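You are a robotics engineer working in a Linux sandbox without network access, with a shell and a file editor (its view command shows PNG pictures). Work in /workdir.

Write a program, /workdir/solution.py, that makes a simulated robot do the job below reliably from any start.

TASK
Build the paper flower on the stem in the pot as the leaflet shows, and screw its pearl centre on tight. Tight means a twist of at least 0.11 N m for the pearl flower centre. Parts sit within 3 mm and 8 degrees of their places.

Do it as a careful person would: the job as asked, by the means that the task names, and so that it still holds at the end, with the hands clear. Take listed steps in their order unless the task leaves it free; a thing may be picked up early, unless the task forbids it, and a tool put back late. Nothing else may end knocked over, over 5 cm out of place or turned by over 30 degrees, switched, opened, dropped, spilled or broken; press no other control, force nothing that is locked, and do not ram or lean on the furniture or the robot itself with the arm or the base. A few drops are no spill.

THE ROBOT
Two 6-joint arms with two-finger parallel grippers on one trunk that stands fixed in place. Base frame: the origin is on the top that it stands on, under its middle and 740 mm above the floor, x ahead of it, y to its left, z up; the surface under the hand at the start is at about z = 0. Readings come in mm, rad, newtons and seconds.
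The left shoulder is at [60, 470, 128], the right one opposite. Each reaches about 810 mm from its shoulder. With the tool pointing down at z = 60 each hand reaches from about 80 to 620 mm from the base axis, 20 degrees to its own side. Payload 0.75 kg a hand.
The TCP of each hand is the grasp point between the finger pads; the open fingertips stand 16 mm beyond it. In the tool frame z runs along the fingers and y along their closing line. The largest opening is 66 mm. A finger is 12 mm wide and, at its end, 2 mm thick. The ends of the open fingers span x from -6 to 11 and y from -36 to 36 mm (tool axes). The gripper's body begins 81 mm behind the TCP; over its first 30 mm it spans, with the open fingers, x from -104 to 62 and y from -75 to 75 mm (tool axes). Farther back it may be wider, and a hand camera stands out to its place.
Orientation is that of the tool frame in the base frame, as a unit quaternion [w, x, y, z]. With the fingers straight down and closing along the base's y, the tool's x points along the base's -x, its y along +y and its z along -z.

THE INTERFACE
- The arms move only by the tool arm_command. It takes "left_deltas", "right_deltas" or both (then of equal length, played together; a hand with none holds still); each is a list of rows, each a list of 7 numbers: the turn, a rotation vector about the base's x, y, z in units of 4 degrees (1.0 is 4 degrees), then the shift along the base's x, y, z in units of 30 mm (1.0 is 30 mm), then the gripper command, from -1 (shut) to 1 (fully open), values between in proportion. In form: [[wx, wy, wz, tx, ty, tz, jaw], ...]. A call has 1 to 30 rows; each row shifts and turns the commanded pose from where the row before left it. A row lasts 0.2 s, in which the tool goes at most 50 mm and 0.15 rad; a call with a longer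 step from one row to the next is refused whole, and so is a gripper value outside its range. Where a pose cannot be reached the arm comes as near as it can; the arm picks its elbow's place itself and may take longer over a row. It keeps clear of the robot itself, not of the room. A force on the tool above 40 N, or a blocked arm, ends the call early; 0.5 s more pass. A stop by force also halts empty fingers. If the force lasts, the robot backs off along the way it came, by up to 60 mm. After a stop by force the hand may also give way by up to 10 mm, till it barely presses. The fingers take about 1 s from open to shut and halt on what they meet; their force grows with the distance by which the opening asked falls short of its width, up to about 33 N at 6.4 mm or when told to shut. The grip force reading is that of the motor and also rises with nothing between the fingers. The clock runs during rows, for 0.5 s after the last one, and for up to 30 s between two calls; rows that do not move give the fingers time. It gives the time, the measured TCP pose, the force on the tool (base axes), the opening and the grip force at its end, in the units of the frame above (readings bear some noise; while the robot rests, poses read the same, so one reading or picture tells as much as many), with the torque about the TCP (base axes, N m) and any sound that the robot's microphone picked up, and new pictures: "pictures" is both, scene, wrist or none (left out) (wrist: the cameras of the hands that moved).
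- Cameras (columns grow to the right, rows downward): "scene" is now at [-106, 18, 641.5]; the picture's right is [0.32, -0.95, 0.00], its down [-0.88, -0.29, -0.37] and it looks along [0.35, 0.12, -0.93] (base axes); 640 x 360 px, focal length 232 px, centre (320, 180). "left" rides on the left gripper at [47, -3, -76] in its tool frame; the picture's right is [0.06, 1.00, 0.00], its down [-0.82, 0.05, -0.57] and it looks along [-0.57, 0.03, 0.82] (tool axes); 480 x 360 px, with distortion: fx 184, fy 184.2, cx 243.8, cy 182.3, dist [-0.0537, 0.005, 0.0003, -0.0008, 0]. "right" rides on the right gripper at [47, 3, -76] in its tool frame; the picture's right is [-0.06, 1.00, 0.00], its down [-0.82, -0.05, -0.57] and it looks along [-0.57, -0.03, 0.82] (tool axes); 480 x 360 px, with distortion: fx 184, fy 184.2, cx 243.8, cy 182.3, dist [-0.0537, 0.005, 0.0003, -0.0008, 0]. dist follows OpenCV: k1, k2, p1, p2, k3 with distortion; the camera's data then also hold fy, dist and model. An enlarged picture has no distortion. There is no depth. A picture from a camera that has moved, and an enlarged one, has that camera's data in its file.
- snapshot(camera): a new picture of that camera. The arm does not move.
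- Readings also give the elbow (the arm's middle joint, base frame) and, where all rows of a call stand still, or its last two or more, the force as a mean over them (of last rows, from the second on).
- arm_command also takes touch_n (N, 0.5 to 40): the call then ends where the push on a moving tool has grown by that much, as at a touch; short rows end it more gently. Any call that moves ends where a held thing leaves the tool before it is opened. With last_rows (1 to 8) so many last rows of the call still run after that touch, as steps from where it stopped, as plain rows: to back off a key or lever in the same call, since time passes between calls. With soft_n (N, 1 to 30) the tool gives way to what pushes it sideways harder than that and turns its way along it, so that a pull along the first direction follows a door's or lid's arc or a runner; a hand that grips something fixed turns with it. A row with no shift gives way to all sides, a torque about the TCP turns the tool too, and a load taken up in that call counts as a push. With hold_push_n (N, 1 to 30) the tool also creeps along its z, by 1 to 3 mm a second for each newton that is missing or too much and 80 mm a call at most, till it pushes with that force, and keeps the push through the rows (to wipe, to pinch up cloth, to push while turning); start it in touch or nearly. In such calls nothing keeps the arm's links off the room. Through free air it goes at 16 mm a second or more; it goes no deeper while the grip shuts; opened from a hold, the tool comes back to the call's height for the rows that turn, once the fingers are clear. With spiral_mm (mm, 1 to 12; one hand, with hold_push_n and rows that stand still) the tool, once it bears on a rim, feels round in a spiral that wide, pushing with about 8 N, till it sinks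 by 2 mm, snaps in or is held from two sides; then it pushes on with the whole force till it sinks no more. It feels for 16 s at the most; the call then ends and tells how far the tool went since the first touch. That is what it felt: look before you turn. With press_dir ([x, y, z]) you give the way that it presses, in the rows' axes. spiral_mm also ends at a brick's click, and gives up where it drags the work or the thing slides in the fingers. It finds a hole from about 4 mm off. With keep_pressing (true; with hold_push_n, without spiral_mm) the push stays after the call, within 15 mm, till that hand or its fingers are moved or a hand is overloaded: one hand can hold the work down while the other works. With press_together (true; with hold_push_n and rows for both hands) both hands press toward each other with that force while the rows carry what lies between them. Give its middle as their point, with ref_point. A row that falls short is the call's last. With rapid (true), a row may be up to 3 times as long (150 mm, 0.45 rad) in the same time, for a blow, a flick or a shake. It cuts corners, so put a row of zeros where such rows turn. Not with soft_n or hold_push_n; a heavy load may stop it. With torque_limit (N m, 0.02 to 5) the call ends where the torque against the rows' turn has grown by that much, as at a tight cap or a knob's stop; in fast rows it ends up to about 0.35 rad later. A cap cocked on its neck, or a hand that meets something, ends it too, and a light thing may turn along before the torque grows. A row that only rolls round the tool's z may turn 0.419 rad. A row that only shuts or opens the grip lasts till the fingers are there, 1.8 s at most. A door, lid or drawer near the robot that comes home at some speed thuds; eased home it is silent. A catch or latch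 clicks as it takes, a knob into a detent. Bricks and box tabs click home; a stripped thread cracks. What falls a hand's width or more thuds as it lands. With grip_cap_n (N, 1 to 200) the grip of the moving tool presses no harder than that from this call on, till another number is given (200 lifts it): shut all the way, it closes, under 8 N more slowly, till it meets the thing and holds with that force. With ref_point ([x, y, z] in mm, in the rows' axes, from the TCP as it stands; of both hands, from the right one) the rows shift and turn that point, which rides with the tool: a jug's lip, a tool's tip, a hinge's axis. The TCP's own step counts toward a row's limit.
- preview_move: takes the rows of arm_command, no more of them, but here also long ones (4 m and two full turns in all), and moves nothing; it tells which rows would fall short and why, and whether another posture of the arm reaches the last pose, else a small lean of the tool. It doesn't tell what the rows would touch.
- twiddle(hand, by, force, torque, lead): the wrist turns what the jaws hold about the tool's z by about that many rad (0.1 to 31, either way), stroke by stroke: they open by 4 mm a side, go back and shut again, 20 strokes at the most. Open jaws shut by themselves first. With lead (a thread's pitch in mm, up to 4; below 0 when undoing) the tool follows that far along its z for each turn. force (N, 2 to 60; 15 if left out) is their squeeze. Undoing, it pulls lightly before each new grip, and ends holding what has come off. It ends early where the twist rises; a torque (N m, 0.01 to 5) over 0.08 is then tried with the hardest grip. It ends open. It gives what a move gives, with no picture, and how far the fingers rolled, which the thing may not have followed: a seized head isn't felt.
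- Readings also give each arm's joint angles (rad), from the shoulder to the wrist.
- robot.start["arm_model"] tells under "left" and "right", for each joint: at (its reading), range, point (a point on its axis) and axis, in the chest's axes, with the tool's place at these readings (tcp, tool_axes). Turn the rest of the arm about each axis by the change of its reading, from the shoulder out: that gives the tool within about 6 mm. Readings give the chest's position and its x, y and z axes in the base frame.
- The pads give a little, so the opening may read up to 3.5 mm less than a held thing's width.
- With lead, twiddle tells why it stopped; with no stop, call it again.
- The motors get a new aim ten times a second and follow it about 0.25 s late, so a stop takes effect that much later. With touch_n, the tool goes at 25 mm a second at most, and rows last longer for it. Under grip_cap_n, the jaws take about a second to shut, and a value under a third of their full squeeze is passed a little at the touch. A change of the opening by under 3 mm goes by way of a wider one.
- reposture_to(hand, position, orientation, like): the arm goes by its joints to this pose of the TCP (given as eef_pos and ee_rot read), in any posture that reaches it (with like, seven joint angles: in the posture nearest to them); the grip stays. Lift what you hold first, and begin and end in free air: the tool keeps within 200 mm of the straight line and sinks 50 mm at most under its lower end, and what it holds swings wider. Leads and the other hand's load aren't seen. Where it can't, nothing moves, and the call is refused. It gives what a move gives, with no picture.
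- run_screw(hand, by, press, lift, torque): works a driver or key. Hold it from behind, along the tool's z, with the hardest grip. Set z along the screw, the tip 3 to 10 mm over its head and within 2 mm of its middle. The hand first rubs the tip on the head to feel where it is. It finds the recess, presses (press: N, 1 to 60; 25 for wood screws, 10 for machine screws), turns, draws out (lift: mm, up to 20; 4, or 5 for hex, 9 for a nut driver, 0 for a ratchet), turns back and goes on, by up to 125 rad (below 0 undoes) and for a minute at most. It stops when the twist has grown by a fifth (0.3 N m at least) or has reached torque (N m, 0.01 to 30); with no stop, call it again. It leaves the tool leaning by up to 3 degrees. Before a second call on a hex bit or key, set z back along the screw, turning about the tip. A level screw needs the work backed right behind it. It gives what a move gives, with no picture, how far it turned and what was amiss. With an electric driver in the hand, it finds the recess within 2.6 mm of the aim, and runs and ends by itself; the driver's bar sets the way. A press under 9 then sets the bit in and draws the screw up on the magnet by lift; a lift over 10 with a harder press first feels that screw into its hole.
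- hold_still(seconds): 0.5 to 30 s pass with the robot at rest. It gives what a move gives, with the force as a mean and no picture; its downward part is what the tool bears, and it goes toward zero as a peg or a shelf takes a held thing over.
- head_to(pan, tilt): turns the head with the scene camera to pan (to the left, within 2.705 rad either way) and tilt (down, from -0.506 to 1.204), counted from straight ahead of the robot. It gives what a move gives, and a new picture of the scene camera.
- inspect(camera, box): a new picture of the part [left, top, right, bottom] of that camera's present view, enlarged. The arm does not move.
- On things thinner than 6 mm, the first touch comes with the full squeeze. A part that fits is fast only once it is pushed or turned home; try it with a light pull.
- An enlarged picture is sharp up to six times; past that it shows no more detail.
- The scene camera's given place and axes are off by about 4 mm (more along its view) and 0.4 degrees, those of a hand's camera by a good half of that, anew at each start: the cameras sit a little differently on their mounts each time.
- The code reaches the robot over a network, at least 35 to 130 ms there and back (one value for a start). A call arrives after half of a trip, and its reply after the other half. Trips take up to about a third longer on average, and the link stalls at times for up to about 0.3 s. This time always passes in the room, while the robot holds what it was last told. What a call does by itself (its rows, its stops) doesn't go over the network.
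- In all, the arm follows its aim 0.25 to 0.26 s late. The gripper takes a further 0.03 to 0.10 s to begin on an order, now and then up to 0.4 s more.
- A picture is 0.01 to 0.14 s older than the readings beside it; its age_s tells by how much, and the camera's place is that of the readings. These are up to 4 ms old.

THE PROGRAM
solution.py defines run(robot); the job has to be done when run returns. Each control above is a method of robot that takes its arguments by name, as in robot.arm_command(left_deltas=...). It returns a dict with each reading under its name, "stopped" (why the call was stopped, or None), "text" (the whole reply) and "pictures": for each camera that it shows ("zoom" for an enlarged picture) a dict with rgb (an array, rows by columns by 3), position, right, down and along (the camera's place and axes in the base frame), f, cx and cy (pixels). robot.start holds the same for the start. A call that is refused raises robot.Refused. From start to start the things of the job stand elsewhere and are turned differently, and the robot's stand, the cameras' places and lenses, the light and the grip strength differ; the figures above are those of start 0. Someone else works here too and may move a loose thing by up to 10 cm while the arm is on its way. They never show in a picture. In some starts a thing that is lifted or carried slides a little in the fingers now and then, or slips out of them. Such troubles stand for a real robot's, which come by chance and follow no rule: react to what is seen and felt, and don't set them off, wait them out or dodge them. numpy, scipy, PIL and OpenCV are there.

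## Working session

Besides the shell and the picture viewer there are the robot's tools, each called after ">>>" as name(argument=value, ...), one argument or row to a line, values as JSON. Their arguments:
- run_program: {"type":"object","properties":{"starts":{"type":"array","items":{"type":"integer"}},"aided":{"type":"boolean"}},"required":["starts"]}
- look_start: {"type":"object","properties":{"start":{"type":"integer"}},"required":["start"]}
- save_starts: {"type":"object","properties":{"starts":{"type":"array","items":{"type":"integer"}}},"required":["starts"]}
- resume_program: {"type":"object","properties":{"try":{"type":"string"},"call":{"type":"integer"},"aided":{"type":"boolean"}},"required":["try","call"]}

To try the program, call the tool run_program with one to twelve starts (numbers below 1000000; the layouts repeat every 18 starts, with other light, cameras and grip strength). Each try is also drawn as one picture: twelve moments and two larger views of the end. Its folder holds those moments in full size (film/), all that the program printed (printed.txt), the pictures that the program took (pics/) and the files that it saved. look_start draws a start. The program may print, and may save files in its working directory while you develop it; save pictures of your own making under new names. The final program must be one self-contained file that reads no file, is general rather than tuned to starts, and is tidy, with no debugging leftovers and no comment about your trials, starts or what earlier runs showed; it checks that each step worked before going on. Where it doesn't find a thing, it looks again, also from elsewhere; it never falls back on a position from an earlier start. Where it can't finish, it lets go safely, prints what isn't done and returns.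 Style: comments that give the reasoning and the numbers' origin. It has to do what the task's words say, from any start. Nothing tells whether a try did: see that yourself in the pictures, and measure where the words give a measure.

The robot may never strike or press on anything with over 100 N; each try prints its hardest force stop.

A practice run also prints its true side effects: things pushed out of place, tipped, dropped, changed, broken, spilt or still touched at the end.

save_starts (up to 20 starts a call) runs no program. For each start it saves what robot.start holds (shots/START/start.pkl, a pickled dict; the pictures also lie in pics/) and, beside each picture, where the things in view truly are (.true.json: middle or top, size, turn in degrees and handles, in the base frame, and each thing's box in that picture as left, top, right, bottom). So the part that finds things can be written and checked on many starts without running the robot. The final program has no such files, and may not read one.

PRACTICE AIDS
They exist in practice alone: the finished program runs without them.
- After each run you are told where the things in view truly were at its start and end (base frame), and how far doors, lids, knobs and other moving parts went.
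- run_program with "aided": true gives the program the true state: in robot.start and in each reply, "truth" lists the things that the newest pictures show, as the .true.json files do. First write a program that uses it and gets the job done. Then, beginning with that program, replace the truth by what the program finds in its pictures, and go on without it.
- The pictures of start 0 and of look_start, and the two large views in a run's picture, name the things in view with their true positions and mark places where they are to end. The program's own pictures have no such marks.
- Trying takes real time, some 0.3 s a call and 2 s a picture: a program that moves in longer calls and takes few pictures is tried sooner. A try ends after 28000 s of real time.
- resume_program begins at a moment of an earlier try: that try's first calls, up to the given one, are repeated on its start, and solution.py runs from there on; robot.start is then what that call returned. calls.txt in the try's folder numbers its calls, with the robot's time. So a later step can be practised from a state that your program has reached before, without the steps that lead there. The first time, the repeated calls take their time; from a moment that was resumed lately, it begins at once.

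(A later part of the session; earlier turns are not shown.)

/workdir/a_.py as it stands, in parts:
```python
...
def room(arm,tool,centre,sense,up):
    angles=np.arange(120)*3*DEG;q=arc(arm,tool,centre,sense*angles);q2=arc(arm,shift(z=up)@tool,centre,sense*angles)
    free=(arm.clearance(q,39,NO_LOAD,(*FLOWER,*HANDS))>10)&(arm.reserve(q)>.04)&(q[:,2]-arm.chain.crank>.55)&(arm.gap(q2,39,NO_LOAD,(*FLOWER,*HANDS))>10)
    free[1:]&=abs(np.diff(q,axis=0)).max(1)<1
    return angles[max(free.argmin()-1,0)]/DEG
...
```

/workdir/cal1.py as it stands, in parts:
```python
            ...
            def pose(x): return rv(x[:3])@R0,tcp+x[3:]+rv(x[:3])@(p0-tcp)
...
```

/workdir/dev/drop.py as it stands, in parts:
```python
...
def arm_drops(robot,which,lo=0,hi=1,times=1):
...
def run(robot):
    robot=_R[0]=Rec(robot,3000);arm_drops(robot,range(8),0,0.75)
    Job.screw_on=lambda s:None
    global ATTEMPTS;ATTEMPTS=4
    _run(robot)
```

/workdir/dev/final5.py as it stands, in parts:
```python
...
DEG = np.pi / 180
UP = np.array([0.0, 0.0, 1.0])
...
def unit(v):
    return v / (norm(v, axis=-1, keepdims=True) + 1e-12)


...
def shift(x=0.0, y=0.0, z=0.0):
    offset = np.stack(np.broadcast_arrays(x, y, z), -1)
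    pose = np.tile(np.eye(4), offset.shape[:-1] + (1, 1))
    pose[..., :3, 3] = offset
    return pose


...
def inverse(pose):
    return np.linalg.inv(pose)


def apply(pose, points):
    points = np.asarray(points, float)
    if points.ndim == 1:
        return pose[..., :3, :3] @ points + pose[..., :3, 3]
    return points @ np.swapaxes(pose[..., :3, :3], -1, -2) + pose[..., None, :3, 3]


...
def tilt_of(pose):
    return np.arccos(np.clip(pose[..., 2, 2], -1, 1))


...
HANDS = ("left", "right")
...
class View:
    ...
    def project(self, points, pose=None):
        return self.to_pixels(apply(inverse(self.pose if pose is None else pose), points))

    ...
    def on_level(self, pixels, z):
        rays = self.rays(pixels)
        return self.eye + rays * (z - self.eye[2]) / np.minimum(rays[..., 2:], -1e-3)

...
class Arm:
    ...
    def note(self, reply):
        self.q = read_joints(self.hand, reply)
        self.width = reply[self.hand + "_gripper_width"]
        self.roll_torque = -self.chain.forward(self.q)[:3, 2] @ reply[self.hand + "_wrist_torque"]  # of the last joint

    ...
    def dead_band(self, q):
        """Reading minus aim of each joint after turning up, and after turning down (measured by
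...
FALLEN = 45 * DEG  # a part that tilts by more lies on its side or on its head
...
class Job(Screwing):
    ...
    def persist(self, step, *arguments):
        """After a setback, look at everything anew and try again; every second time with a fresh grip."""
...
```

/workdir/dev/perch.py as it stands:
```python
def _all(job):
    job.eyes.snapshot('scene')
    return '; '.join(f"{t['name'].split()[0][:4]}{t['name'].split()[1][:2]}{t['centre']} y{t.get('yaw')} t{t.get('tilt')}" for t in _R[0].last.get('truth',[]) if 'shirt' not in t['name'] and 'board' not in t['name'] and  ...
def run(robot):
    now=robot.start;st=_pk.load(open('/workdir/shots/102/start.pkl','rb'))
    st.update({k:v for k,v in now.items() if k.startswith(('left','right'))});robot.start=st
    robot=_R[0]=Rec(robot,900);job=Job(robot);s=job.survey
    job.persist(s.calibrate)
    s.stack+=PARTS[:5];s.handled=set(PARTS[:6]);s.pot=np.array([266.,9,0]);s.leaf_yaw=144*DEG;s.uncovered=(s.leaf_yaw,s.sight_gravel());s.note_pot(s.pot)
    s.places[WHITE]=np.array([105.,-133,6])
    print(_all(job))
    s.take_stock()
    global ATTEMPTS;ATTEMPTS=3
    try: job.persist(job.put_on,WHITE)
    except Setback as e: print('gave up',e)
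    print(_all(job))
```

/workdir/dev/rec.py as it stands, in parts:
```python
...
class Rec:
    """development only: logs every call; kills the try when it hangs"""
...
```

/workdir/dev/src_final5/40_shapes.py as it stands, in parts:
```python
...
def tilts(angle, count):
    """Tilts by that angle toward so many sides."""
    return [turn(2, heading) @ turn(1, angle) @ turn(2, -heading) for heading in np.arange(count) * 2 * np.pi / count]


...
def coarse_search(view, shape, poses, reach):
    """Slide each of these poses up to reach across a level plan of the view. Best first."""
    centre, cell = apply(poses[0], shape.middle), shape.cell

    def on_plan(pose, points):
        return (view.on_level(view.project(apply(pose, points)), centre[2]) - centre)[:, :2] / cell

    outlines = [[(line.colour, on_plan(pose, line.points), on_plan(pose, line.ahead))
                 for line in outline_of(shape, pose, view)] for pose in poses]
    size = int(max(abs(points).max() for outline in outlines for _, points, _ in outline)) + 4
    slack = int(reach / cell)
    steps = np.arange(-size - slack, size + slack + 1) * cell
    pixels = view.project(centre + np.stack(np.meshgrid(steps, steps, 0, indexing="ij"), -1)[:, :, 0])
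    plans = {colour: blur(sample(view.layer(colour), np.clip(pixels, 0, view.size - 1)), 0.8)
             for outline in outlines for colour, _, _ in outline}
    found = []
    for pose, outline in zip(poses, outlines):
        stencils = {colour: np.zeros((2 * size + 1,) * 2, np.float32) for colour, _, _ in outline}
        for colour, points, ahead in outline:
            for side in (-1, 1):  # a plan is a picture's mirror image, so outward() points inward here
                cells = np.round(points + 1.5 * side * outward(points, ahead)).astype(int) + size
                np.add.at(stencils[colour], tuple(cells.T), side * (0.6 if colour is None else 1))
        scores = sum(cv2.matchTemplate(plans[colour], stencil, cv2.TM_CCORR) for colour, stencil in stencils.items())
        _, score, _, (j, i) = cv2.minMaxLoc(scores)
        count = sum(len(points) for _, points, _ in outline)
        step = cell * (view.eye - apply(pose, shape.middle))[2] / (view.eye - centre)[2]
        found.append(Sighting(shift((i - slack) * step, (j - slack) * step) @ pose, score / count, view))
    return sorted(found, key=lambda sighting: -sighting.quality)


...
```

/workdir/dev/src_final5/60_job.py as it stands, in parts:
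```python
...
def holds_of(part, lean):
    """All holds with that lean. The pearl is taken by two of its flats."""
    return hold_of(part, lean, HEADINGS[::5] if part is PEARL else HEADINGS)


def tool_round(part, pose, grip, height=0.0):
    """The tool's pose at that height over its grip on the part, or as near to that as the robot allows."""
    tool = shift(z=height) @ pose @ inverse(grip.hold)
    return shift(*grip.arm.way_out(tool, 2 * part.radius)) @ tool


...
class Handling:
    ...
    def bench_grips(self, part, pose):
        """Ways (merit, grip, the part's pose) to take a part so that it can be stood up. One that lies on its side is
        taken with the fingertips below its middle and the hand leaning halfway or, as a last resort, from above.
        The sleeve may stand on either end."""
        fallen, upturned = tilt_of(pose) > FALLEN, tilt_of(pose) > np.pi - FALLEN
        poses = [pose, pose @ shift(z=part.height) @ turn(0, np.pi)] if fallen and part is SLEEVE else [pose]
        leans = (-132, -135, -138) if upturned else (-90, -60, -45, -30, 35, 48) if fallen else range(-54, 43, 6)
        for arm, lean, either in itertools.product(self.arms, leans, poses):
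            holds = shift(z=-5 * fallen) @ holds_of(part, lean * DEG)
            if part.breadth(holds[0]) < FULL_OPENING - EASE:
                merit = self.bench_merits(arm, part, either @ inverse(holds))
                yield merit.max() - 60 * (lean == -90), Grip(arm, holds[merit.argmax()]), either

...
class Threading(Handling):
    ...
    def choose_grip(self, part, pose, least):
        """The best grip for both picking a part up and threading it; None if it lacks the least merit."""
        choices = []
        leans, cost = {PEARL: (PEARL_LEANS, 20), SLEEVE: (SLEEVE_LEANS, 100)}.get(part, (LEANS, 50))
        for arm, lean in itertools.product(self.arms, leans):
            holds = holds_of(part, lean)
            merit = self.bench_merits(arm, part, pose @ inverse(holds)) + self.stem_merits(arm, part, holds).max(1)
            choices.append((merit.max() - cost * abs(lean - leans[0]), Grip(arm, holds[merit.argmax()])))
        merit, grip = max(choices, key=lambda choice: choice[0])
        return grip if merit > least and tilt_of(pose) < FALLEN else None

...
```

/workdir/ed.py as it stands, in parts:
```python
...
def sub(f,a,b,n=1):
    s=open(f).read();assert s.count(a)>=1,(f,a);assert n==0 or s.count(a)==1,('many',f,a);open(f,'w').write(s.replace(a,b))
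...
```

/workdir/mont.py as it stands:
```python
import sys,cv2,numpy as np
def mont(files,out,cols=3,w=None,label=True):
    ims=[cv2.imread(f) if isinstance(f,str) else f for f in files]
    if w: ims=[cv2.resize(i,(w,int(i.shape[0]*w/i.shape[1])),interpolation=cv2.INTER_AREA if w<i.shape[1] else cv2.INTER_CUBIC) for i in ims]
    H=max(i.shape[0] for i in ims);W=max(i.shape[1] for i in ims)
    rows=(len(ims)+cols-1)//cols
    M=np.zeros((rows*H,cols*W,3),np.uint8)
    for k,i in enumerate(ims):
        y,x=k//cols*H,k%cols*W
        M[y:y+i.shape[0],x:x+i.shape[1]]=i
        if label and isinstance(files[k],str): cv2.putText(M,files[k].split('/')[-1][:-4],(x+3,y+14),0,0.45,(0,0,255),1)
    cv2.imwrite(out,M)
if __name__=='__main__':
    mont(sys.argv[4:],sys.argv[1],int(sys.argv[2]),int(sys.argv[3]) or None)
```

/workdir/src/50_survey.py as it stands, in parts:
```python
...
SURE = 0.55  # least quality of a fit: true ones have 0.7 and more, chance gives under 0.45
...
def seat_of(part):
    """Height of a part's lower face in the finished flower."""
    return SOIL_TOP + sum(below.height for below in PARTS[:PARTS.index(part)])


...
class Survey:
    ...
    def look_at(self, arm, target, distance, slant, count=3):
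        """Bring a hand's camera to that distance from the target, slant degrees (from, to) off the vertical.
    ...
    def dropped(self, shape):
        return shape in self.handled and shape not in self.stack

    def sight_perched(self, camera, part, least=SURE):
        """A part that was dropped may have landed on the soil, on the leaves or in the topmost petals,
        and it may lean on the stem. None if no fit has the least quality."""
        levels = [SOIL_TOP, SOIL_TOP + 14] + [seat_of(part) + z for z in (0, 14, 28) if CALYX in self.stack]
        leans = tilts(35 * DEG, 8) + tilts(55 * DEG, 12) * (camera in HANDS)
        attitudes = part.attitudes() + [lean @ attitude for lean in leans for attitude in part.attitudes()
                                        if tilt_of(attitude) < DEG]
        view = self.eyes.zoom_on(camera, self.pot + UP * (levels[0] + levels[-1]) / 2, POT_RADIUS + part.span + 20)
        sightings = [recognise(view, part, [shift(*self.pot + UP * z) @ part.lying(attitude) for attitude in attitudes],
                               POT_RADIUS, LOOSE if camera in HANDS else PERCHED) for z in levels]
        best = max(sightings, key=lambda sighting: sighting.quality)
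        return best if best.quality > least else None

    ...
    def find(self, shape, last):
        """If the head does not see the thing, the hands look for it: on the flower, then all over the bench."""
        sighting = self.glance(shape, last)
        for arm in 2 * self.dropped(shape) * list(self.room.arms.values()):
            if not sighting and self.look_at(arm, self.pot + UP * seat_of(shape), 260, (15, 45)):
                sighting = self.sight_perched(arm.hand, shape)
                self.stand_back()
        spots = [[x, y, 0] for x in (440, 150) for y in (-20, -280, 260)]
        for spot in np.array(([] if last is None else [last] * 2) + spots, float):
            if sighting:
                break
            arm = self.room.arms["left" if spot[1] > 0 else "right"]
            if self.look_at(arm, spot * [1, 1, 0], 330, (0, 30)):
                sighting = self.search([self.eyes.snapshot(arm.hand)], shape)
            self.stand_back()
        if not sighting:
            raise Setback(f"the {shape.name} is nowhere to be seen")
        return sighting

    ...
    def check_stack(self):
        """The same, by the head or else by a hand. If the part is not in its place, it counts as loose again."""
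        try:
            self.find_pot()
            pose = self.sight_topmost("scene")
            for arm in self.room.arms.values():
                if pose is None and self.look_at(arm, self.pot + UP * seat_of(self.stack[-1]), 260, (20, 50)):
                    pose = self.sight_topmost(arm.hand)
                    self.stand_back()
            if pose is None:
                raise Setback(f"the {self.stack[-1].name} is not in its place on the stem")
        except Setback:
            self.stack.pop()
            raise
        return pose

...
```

View /workdir/m1.png

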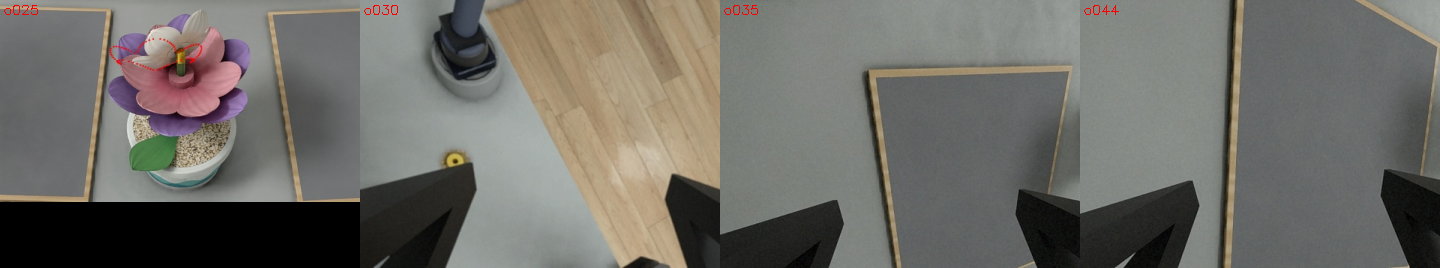

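```bash
cd /workdir && cat > e_.py <<'EOF'
from ed import *
f='src/40_shapes.py'
sub(f,'''        return (view.on_level(view.project(apply(pose, points)), centre[2]) - centre)[:, :2] / cell
''','''        level = view.on_level(view.project(apply(pose, points)), centre[2])
        return np.clip(level - centre, -200, 200)[:, :2] / cell  # a ray near the horizon meets the plan very far off
''')
sub(f,'''             for outline in outlines for colour, _, _ in outline}
    found''','''             for colour in {colour for outline in outlines for colour, _, _ in outline}}
    found''')
f='src/50_survey.py'
sub(f,"leans = tilts(35 * DEG, 8) + tilts(55 * DEG, 12) * (camera in HANDS)","leans = tilts(35 * DEG, 8) + (tilts(55 * DEG, 12) + tilts(75 * DEG, 16) if camera in HANDS else [])")
sub(f,"260, (15, 45)):","260, (20, 50)):")
f='dev/perch.py'
sub(f,"    st.update({k:v for k,v in now.items() if k.startswith(('left','right'))});robot.start=st\n","    robot.start=st\n")
sub(f,"    job.persist(s.calibrate)\n","    for a in job.arms: a.note(now if 'left_joint angles' in now and 'right_joint angles' in now else robot.hold_still(seconds=0.5));a.aim=a.q-np.mean(a.dead_band(a.q),0)\n    job.persist(s.calibrate)\n")
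sub(f,"ATTEMPTS=3","ATTEMPTS=2")
EOF
./py e_.py; ./b.sh perch
```

```text
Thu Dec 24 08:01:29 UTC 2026
```

>>> resume_program(
  try="076_start102",
  call=343,
  aided=true,
)

```text
start 102: the program ran to its end; ended at 631 s after 99 calls; force stops 0; side effects: none; picture: runs/079_start102/film.png
truly, at the start (base frame, mm): weighted flower pot middle [266.0, 9.0, 99.0], turned -91.0 degrees; green paper leaf pair middle [416.0, -126.0, 18.0], turned 27.0 degrees; green stem sleeve middle [274.0, 352.0, 29.0], turned -162.0 degrees; teal paper calyx middle [391.0, -366.0, 12.0], turned 32.0 degrees; large purple petal ring middle [366.0, 170.0, 21.0], turned -92.0 degrees; pink petal ring middle [111.0, 240.0, 12.0], turned 166.0 degrees; small white petal ring middle [105.0, -133.0, 7.0], turned 119.0 degrees; yellow stamen ring middle [90.0, 130.0, 6.0], turned -158.0 degrees; pearl flower centre middle [125.0, -364.0, 12.0], turned 15.0 degrees; leaf board middle [350.0, -244.0, 3.0], turned -87.0 degrees; petal board middle [352.0, 260.0, 3.0], turned -92.0 degrees; flower leaflet middle [625.0, -2.0, 133.0], turned -91.0 degrees; orange t-shirt middle [297.0, 537.0, 40.0], its own corners (two of the hem, then the upper outer ends) [[378.0, 556.0, 11.0], [298.0, 570.0, 6.0], [224.0, 604.0, 6.0], [329.0, 459.0, 11.0]], the middle of its top edge [217.0, 499.0, 16.0], 19% lying open
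truly, at the end (base frame, mm): weighted flower pot middle [266.0, 9.0, 99.0], turned -91.0 degrees; green paper leaf pair middle [266.0, 9.0, 82.0], turned 144.0 degrees; large purple petal ring middle [266.0, 9.0, 154.0], turned 54.0 degrees; pink petal ring middle [267.0, 9.0, 162.0], turned 84.0 degrees; small white petal ring middle [276.0, 13.0, 196.0], turned -78.0 degrees; yellow stamen ring middle [90.0, 130.0, 6.0], turned -158.0 degrees; pearl flower centre middle [125.0, -364.0, 12.0], turned 15.0 degrees; petal board middle [352.0, 260.0, 3.0], turned -92.0 degrees; leaf board middle [350.0, -244.0, 3.0], turned -87.0 degrees; flower leaflet middle [625.0, -2.0, 133.0], turned -91.0 degrees
weigfl[266.0, 9.0, 99.0] y-91.0 t0; greepa[266.0, 9.0, 82.0] y144.0 t0; largpu[266.0, 9.0, 154.0] y54.0 t0; pinkpe[267.0, 9.0, 162.0] y84.0 t0; smalwh[276.0, 13.0, 196.0] y-78.0 t76; yellst[90.0, 130.0, 6.0] y-158.0 t0; pearfl[125.0, -364.0, 12.0] y15.0 t0
Setback: the white ring is not where it was.
Setback: the white ring is not where it was.
gave up 2 attempts have failed
weigfl[266.0, 9.0, 99.0] y-91.0 t0; greepa[266.0, 9.0, 82.0] y144.0 t0; largpu[266.0, 9.0, 154.0] y54.0 t0; pinkpe[267.0, 9.0, 162.0] y84.0 t0; smalwh[276.0, 13.0, 196.0] y-78.0 t76; yellst[90.0, 130.0, 6.0] y-158.0 t0; pearfl[125.0, -364.0, 12.0] y15.0 t0
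```

```bash
cd /workdir && cat dev/src_final5/*.py > solution.py; grep -v "rec scene" runs/079_start102/trace.txt | cut -c1-170 | tail -40; R=runs/079_start102; ./py mont.py m1.png 5 320 $(grep -E "(rec|fit [0-9]) (left|right) white" $R/trace.txt | awk '{print "'$R'/"$NF".jpg"}' | head -25)
```

```text
[4 0s]   fit 1 left Fingers q1.00 [312.4 104.6 253.8] ax[7.7 2.2] tilt 172.0 yaw 135.5 o001
[25 0s]   fit 1 right Fingers q1.00 [ 321.8 -155.6  277.7] ax[15.1 22.1] tilt 152.1 yaw 107.9 o002
[50 0s]   pot_turn 0.0 guess -0.5
[61 0s] STATE 5 call 61
[68 0s]   rec left white ring q0.46 [319.8   5.6  82. ] ax[53.6  0.9] tilt 69.4 yaw 34.1 o026
[68 0s]   rec left white ring q0.49 [309.5  20.7  99.8] ax[54.5  2.2] tilt 72.3 yaw 65.3 o027
[68 0s]   rec left white ring q0.58 [278.2  14.8 177.4] ax[36.6 26.4] tilt 52.0 yaw 54.0 o028
[68 0s]   rec left white ring q0.60 [271.6  18.2 188.5] ax[37.1 26.8] tilt 53.0 yaw 53.5 o029
[68 0s]   rec left white ring q0.56 [257.7  21.6 199.8] ax[51.4 21.9] tilt 77.0 yaw 43.8 o030
[69 589s] choose_grip None
[69 589s] choose_grip pick white ring left [ 0.4  0.  13.9] lean 35.0 side 0.0 spin -162.0
[71 0s]   rec left white ring q0.22 [272.7   7.3 184.8] ax[37.  29.4] tilt 55.6 yaw 54.8 o031
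[71 0s]   fit 2 left white ring q0.33 [272.2   7.7 187.4] ax[38.4 29.8] tilt 58.0 yaw 59.3 o032
[71 0s] SETBACK the white ring is not where it was
[77 0s]   pot_turn 0.0 guess -0.5
[95 0s]   rec left white ring q0.39 [235.5  16.3  82.5] ax[ -4.5 -55.8] tilt 77.8 yaw 48.3 o056
[95 0s]   rec left white ring q0.41 [249.  -40.2  94.5] ax[54.3 -7.9] tilt 73.1 yaw -23.4 o057
[95 0s]   rec left white ring q0.47 [276.9   2.5 174.8] ax[50.8 22.5] tilt 75.8 yaw 46.9 o058
[95 0s]   rec left white ring q0.56 [265.4  15.6 190.6] ax[51.2 23.4] tilt 79.4 yaw 39.6 o059
[95 0s]   rec left white ring q0.57 [257.4  22.8 198.9] ax[51.2 22.3] tilt 77.1 yaw 38.8 o060
[96 623s] choose_grip None
[96 623s] choose_grip pick white ring left [ 0.4  0.  13.9] lean 35.0 side 0.0 spin -126.0
[98 0s]   rec left white ring q0.20 [262.2  14.3 202.4] ax[50.1 22.4] tilt 73.4 yaw 41.7 o061
[98 0s]   fit 2 left white ring q0.24 [261.8  13.5 202.1] ax[50.8 24.4] tilt 79.6 yaw 44.4 o062
[98 0s] SETBACK the white ring is not where it was
[98 0s] SETBACK 2 attempts have failed
```

View /workdir/m1.png

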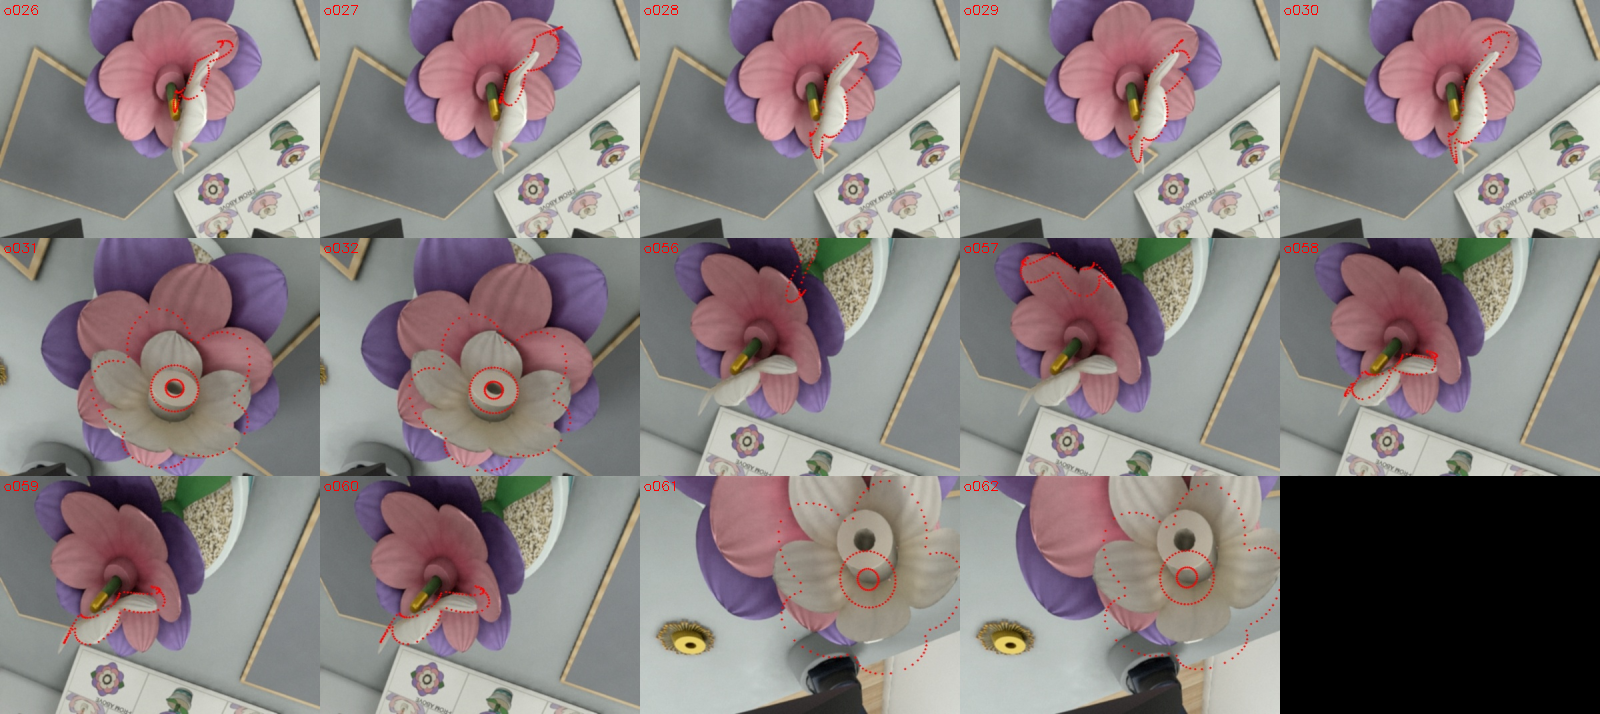

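```bash
cd /workdir && cat > e_.py <<'EOF'
from ed import *
f='src/50_survey.py'
sub(f,"def sight_perched(self, camera, part, least=SURE):","def sight_perched(self, camera, part, least):")
sub(f,'''        for arm in 2 * self.dropped(shape) * list(self.room.arms.values()):
            if not sighting and self.look_at(arm, self.pot + UP * seat_of(shape), 260, (20, 50)):
                sighting = self.sight_perched(arm.hand, shape)
''','''        for arm in 5 * list(self.room.arms.values()) if self.dropped(shape) else []:
            if not sighting and self.look_at(arm, self.pot + UP * seat_of(shape), 260, (20, 50), 1):
                sighting = self.sight_perched(arm.hand, shape, 0.7)  # a ring seen edge-on gives a rough fit of 0.6
''')
f='src/60_job.py'
sub(f,'''def tool_round(part, pose, grip, height=0.0):
    """The tool's pose at that height over its grip on the part, or as near to that as the robot allows."""
    tool = shift(z=height) @ pose @ inverse(grip.hold)
''','''def on_edge(part, pose):
    """A ring that leans on something can still be taken by its hub, from its open side."""
    return isinstance(part, Ring) and FALLEN < tilt_of(pose) < np.pi - FALLEN


def tool_round(part, pose, grip, height=0.0):
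    """The tool's pose at that height over its grip on the part, or as near to that as the robot allows."""
    tool = shift(*height * (UP + pose[:3, 2] * on_edge(part, pose))) @ pose @ inverse(grip.hold)
''')
sub(f,"return grip if merit > least and tilt_of(pose) < FALLEN else None","return grip if merit > least and (tilt_of(pose) < FALLEN or on_edge(part, pose)) else None")
sub(f,"holds = shift(z=-5 * fallen) @ holds_of(part, lean * DEG)","holds = shift(z=-5 * (fallen and not on_edge(part, pose))) @ holds_of(part, lean * DEG)")
EOF
./py e_.py; ./b.sh perch
```

```text
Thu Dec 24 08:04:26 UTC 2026
```

>>> resume_program(
  try="076_start102",
  call=343,
  aided=true,
)

```text
start 102: the program ran to its end; ended at 717 s after 155 calls; force stops 0; side effects: none; picture: runs/080_start102/film.png
truly, at the start (base frame, mm): weighted flower pot middle [266.0, 9.0, 99.0], turned -91.0 degrees; green paper leaf pair middle [416.0, -126.0, 18.0], turned 27.0 degrees; green stem sleeve middle [274.0, 352.0, 29.0], turned -162.0 degrees; teal paper calyx middle [391.0, -366.0, 12.0], turned 32.0 degrees; large purple petal ring middle [366.0, 170.0, 21.0], turned -92.0 degrees; pink petal ring middle [111.0, 240.0, 12.0], turned 166.0 degrees; small white petal ring middle [105.0, -133.0, 7.0], turned 119.0 degrees; yellow stamen ring middle [90.0, 130.0, 6.0], turned -158.0 degrees; pearl flower centre middle [125.0, -364.0, 12.0], turned 15.0 degrees; leaf board middle [350.0, -244.0, 3.0], turned -87.0 degrees; petal board middle [352.0, 260.0, 3.0], turned -92.0 degrees; flower leaflet middle [625.0, -2.0, 133.0], turned -91.0 degrees; orange t-shirt middle [297.0, 537.0, 40.0], its own corners (two of the hem, then the upper outer ends) [[378.0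, 556.0, 11.0], [298.0, 570.0, 6.0], [224.0, 604.0, 6.0], [329.0, 459.0, 11.0]], the middle of its top edge [217.0, 499.0, 16.0], 19% lying open
truly, at the end (base frame, mm): weighted flower pot middle [266.0, 9.0, 99.0], turned -91.0 degrees; green paper leaf pair middle [266.0, 9.0, 82.0], turned 144.0 degrees; large purple petal ring middle [266.0, 9.0, 154.0], turned 54.0 degrees; pink petal ring middle [267.0, 9.0, 162.0], turned 84.0 degrees; small white petal ring middle [264.0, 7.0, 170.0], turned -143.0 degrees; yellow stamen ring middle [90.0, 130.0, 6.0], turned -158.0 degrees; pearl flower centre middle [125.0, -364.0, 12.0], turned 15.0 degrees; orange t-shirt middle [297.0, 537.0, 40.0], its own corners (two of the hem, then the upper outer ends) [[378.0, 556.0, 11.0], [298.0, 570.0, 6.0], [224.0, 604.0, 6.0], [329.0, 459.0, 11.0]], the middle of its top edge [217.0, 499.0, 16.0], 19% lying open; t-shirt tray middle [383.0, 543.0, 23.0], turned -90.0 degrees; blue t-shirt middle [467.0, 549.0, 34.0], its own corners (two of the hem, then the upper outer ends) [[514.0, 572.0, 6.0], [501.0, 512.0, 5.0], [480.0, 470.0, 5.0], [436.0, 579.0, 5.0]], the middle of its top edge [480.0, 493.0, 33.0], 19% lying open; petal board middle [352.0, 260.0, 3.0], turned -92.0 degrees; leaf board middle [350.0, -244.0, 3.0], turned -87.0 degrees
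weigfl[266.0, 9.0, 99.0] y-91.0 t0; greepa[266.0, 9.0, 82.0] y144.0 t0; largpu[266.0, 9.0, 154.0] y54.0 t0; pinkpe[267.0, 9.0, 162.0] y84.0 t0; smalwh[276.0, 13.0, 196.0] y-78.0 t76; yellst[90.0, 130.0, 6.0] y-158.0 t0; pearfl[125.0, -364.0, 12.0] y15.0 t0
Setback: the left arm does not get to its goal.
weigfl[266.0, 9.0, 99.0] y-91.0 t0; greepa[266.0, 9.0, 82.0] y144.0 t0; largpu[266.0, 9.0, 154.0] y54.0 t0; pinkpe[267.0, 9.0, 162.0] y84.0 t0; smalwh[264.0, 7.0, 170.0] y-143.0 t0; yellst[90.0, 130.0, 6.0] y-158.0 t0; pearfl[125.0, -364.0, 12.0] y15.0 t0
```

```bash
cd /workdir && cat dev/src_final5/*.py > solution.py; R=$(ls -d runs/*_start102 | tail -1); grep -v "rec scene" $R/trace.txt | cut -c1-150 | grep -v "white ring q0.[0-4]" | tail -40;  ./py mont.py m1.png 5 320 $(grep -E "(rec|fit [0-9]) (left|right) white ring q0.[5-9]" $R/trace.txt | awk '{print "'$R'/"$NF".jpg"}' | tail -15)
```

```text
[68 0s]   rec left white ring q0.87 [271.5   7.7 192.1] ax[47.8 27.9] tilt 74.9 yaw 31.2 o029
[69 601s] choose_grip white ring left [ 1.2  0.  18.7] lean 26.0 side 0.0 spin 180.0
[72 609s] SETBACK the left arm does not get to its goal
[78 0s]   pot_turn 0.0 guess -0.5
[96 0s]   rec left white ring q0.93 [272.1   8.3 190.6] ax[48.1 27.7] tilt 75.6 yaw 31.4 o056
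[96 0s]   rec left white ring q0.94 [272.3   8.7 191.8] ax[48.3 27.6] tilt 76.0 yaw 30.9 o057
[96 0s]   rec left white ring q0.94 [272.4   9.  192.8] ax[48.3 27.6] tilt 76.2 yaw 30.9 o058
[97 644s] choose_grip white ring left [ 1.2  0.  18.7] lean 26.0 side 0.0 spin 180.0
[101 0s]   rec left white ring q0.73 [270.8  12.1 192.1] ax[48.1 28.4] tilt 77.3 yaw 31.0 o059
[101 0s]   fit 2 left white ring q0.55 [270.5  11.8 191.8] ax[47.7 29. ] tilt 77.0 yaw 30.5 o060
[103 656s] glide left to [300.5  30.2 231.4] miss [ 0.2 -0.3 -1.1] F[-3.5, 2.6, -3.4]
[104 0s]   rec left white ring q0.79 [272.5   8.8 193.5] ax[46.5 30.9] tilt 77.2 yaw 32.5 o061
[104 0s]   fit 3 left white ring q0.62 [272.3   9.7 193.4] ax[48.5 27.3] tilt 76.3 yaw 30.7 o062
[106 659s] glide left to [287.6  18.1 211.2] miss [ 0.9  0.9 -0.3] F[3.5, -3.3, 0.5]
[107 660s] set_opening 28.0 -> 27.7 0.0N
[109 662s] glide left to [284.3  16.1 206.3] miss [ 0.7 -0.7  3.2] F[-1.7, 1.2, -2.5]
[111 665s] feed True 0.8,-0.8,-1/0 -0.6,0.3,-0/3 2.4,0.3,-3/0
[115 669s] settle miss [ 0.2 -0.1  1.2]
[115 669s] feed True 0.2,-0.1,-3/0
[115 669s] settle miss [ 0.2 -0.1  1.2]
[116 670s] set_opening 0 -> 23.0 20.0N
[116 670s] grasp [ 2.1  0.  19.5] lean 25.0 side -0.2 spin 179.8 w23.0
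[123 0s]   pot_turn 0.0 guess -0.5
[124 0s] misturn pink ring -0.3
[127 0s] sight_held q0.90 [ 0.6  0.2 19.3] lean 25.0 side 0.4 spin 179.8 o067
[128 0s]   rec left Covered q0.90 [264.2   4.6 228.8] ax[ 0.6 -0.6] tilt 0.8 yaw -4.5 o068
[128 0s] sight_petals [ 0.6  0.2 19.3] lean 25.0 side 0.4 spin 175.4
[130 690s] glide left to [259.6   6.3 223.2] miss [-0.6  1.1  0.2] F[-0.7, 3.2, -2.9]
[132 0s] sight_held q0.90 [ 0.1  0.3 20.2] lean 24.5 side 0.4 spin 175.4 o069
[132 0s]   tip [269.2   7.6  -0.2] moved [ 0.9  0.9 -0.2] hub-tip [-1.9  0.8  7.3]
[134 694s] settle miss [  0.3  -0.5 206.9]
[136 0s] sight_held q0.92 [-0.3  0.1 19.9] lean 24.5 side 0.4 spin 175.4 o070
[136 0s]   tip [268.9   7.6   0. ] moved [-0.2 -0.   0. ] hub-tip [ 0.1 -0.3  8.7]
[136 0s] settle miss [  0.1  -0.3 206.7]
[144 703s] feed True 0.1,-0.3,9/0 -1.0,0.8,8/2 -0.8,0.1,3/0 -0.2,-0.7,0/0 -0.1,0.4,-2/0 -0.7,1.0,-5/0 -0.4,0.2,-7/0 0.1,-0.2,-7/2 -0.2,0.9,-10/0
[146 706s] glide left to [260.9   7.1 184.2] miss [-0.4 -0.4 -2.2] F[-0.8, 3.2, -3.5]
[146 706s] feed True -0.5,-0.2,-34/0
[147 708s] set_opening 36.0 -> 36.0 0.0N
[153 0s]   pot_turn 0.0 guess -0.6
[154 0s] misturn white ring 0.5
```

View /workdir/m1.png

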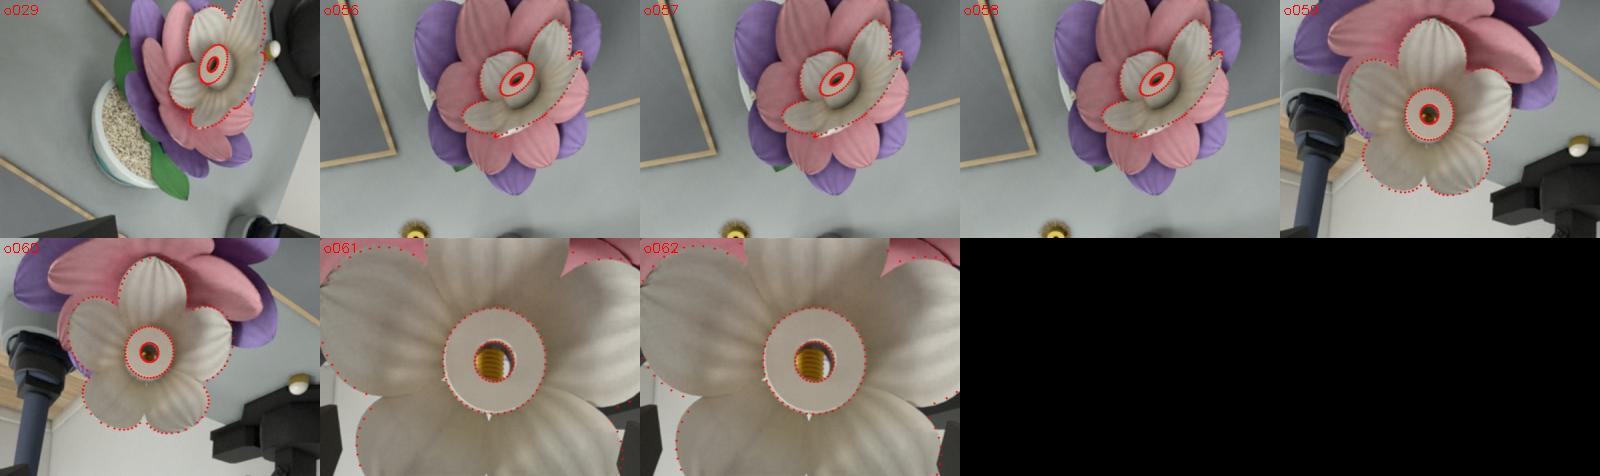

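```bash
cd /workdir && cat > e_.py <<'EOF'
from ed import *
f='src/60_job.py'
sub(f,"shift(*height * (UP + pose[:3, 2] * on_edge(part, pose)))","shift(*height * unit(UP + pose[:3, 2] * on_edge(part, pose)))")
s=open('dev/drop.py').read().replace("Rec(robot,3000);arm_drops(robot,range(8),0,0.75)","Rec(robot,1700);arm_drops(robot,range(2,8),0.8,1.0)")
open('dev/drop2.py','w').write(s)
EOF
./py e_.py; awk 'length>120' src/*.py; ./b.sh drop2
```

```text
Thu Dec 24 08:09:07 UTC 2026
```

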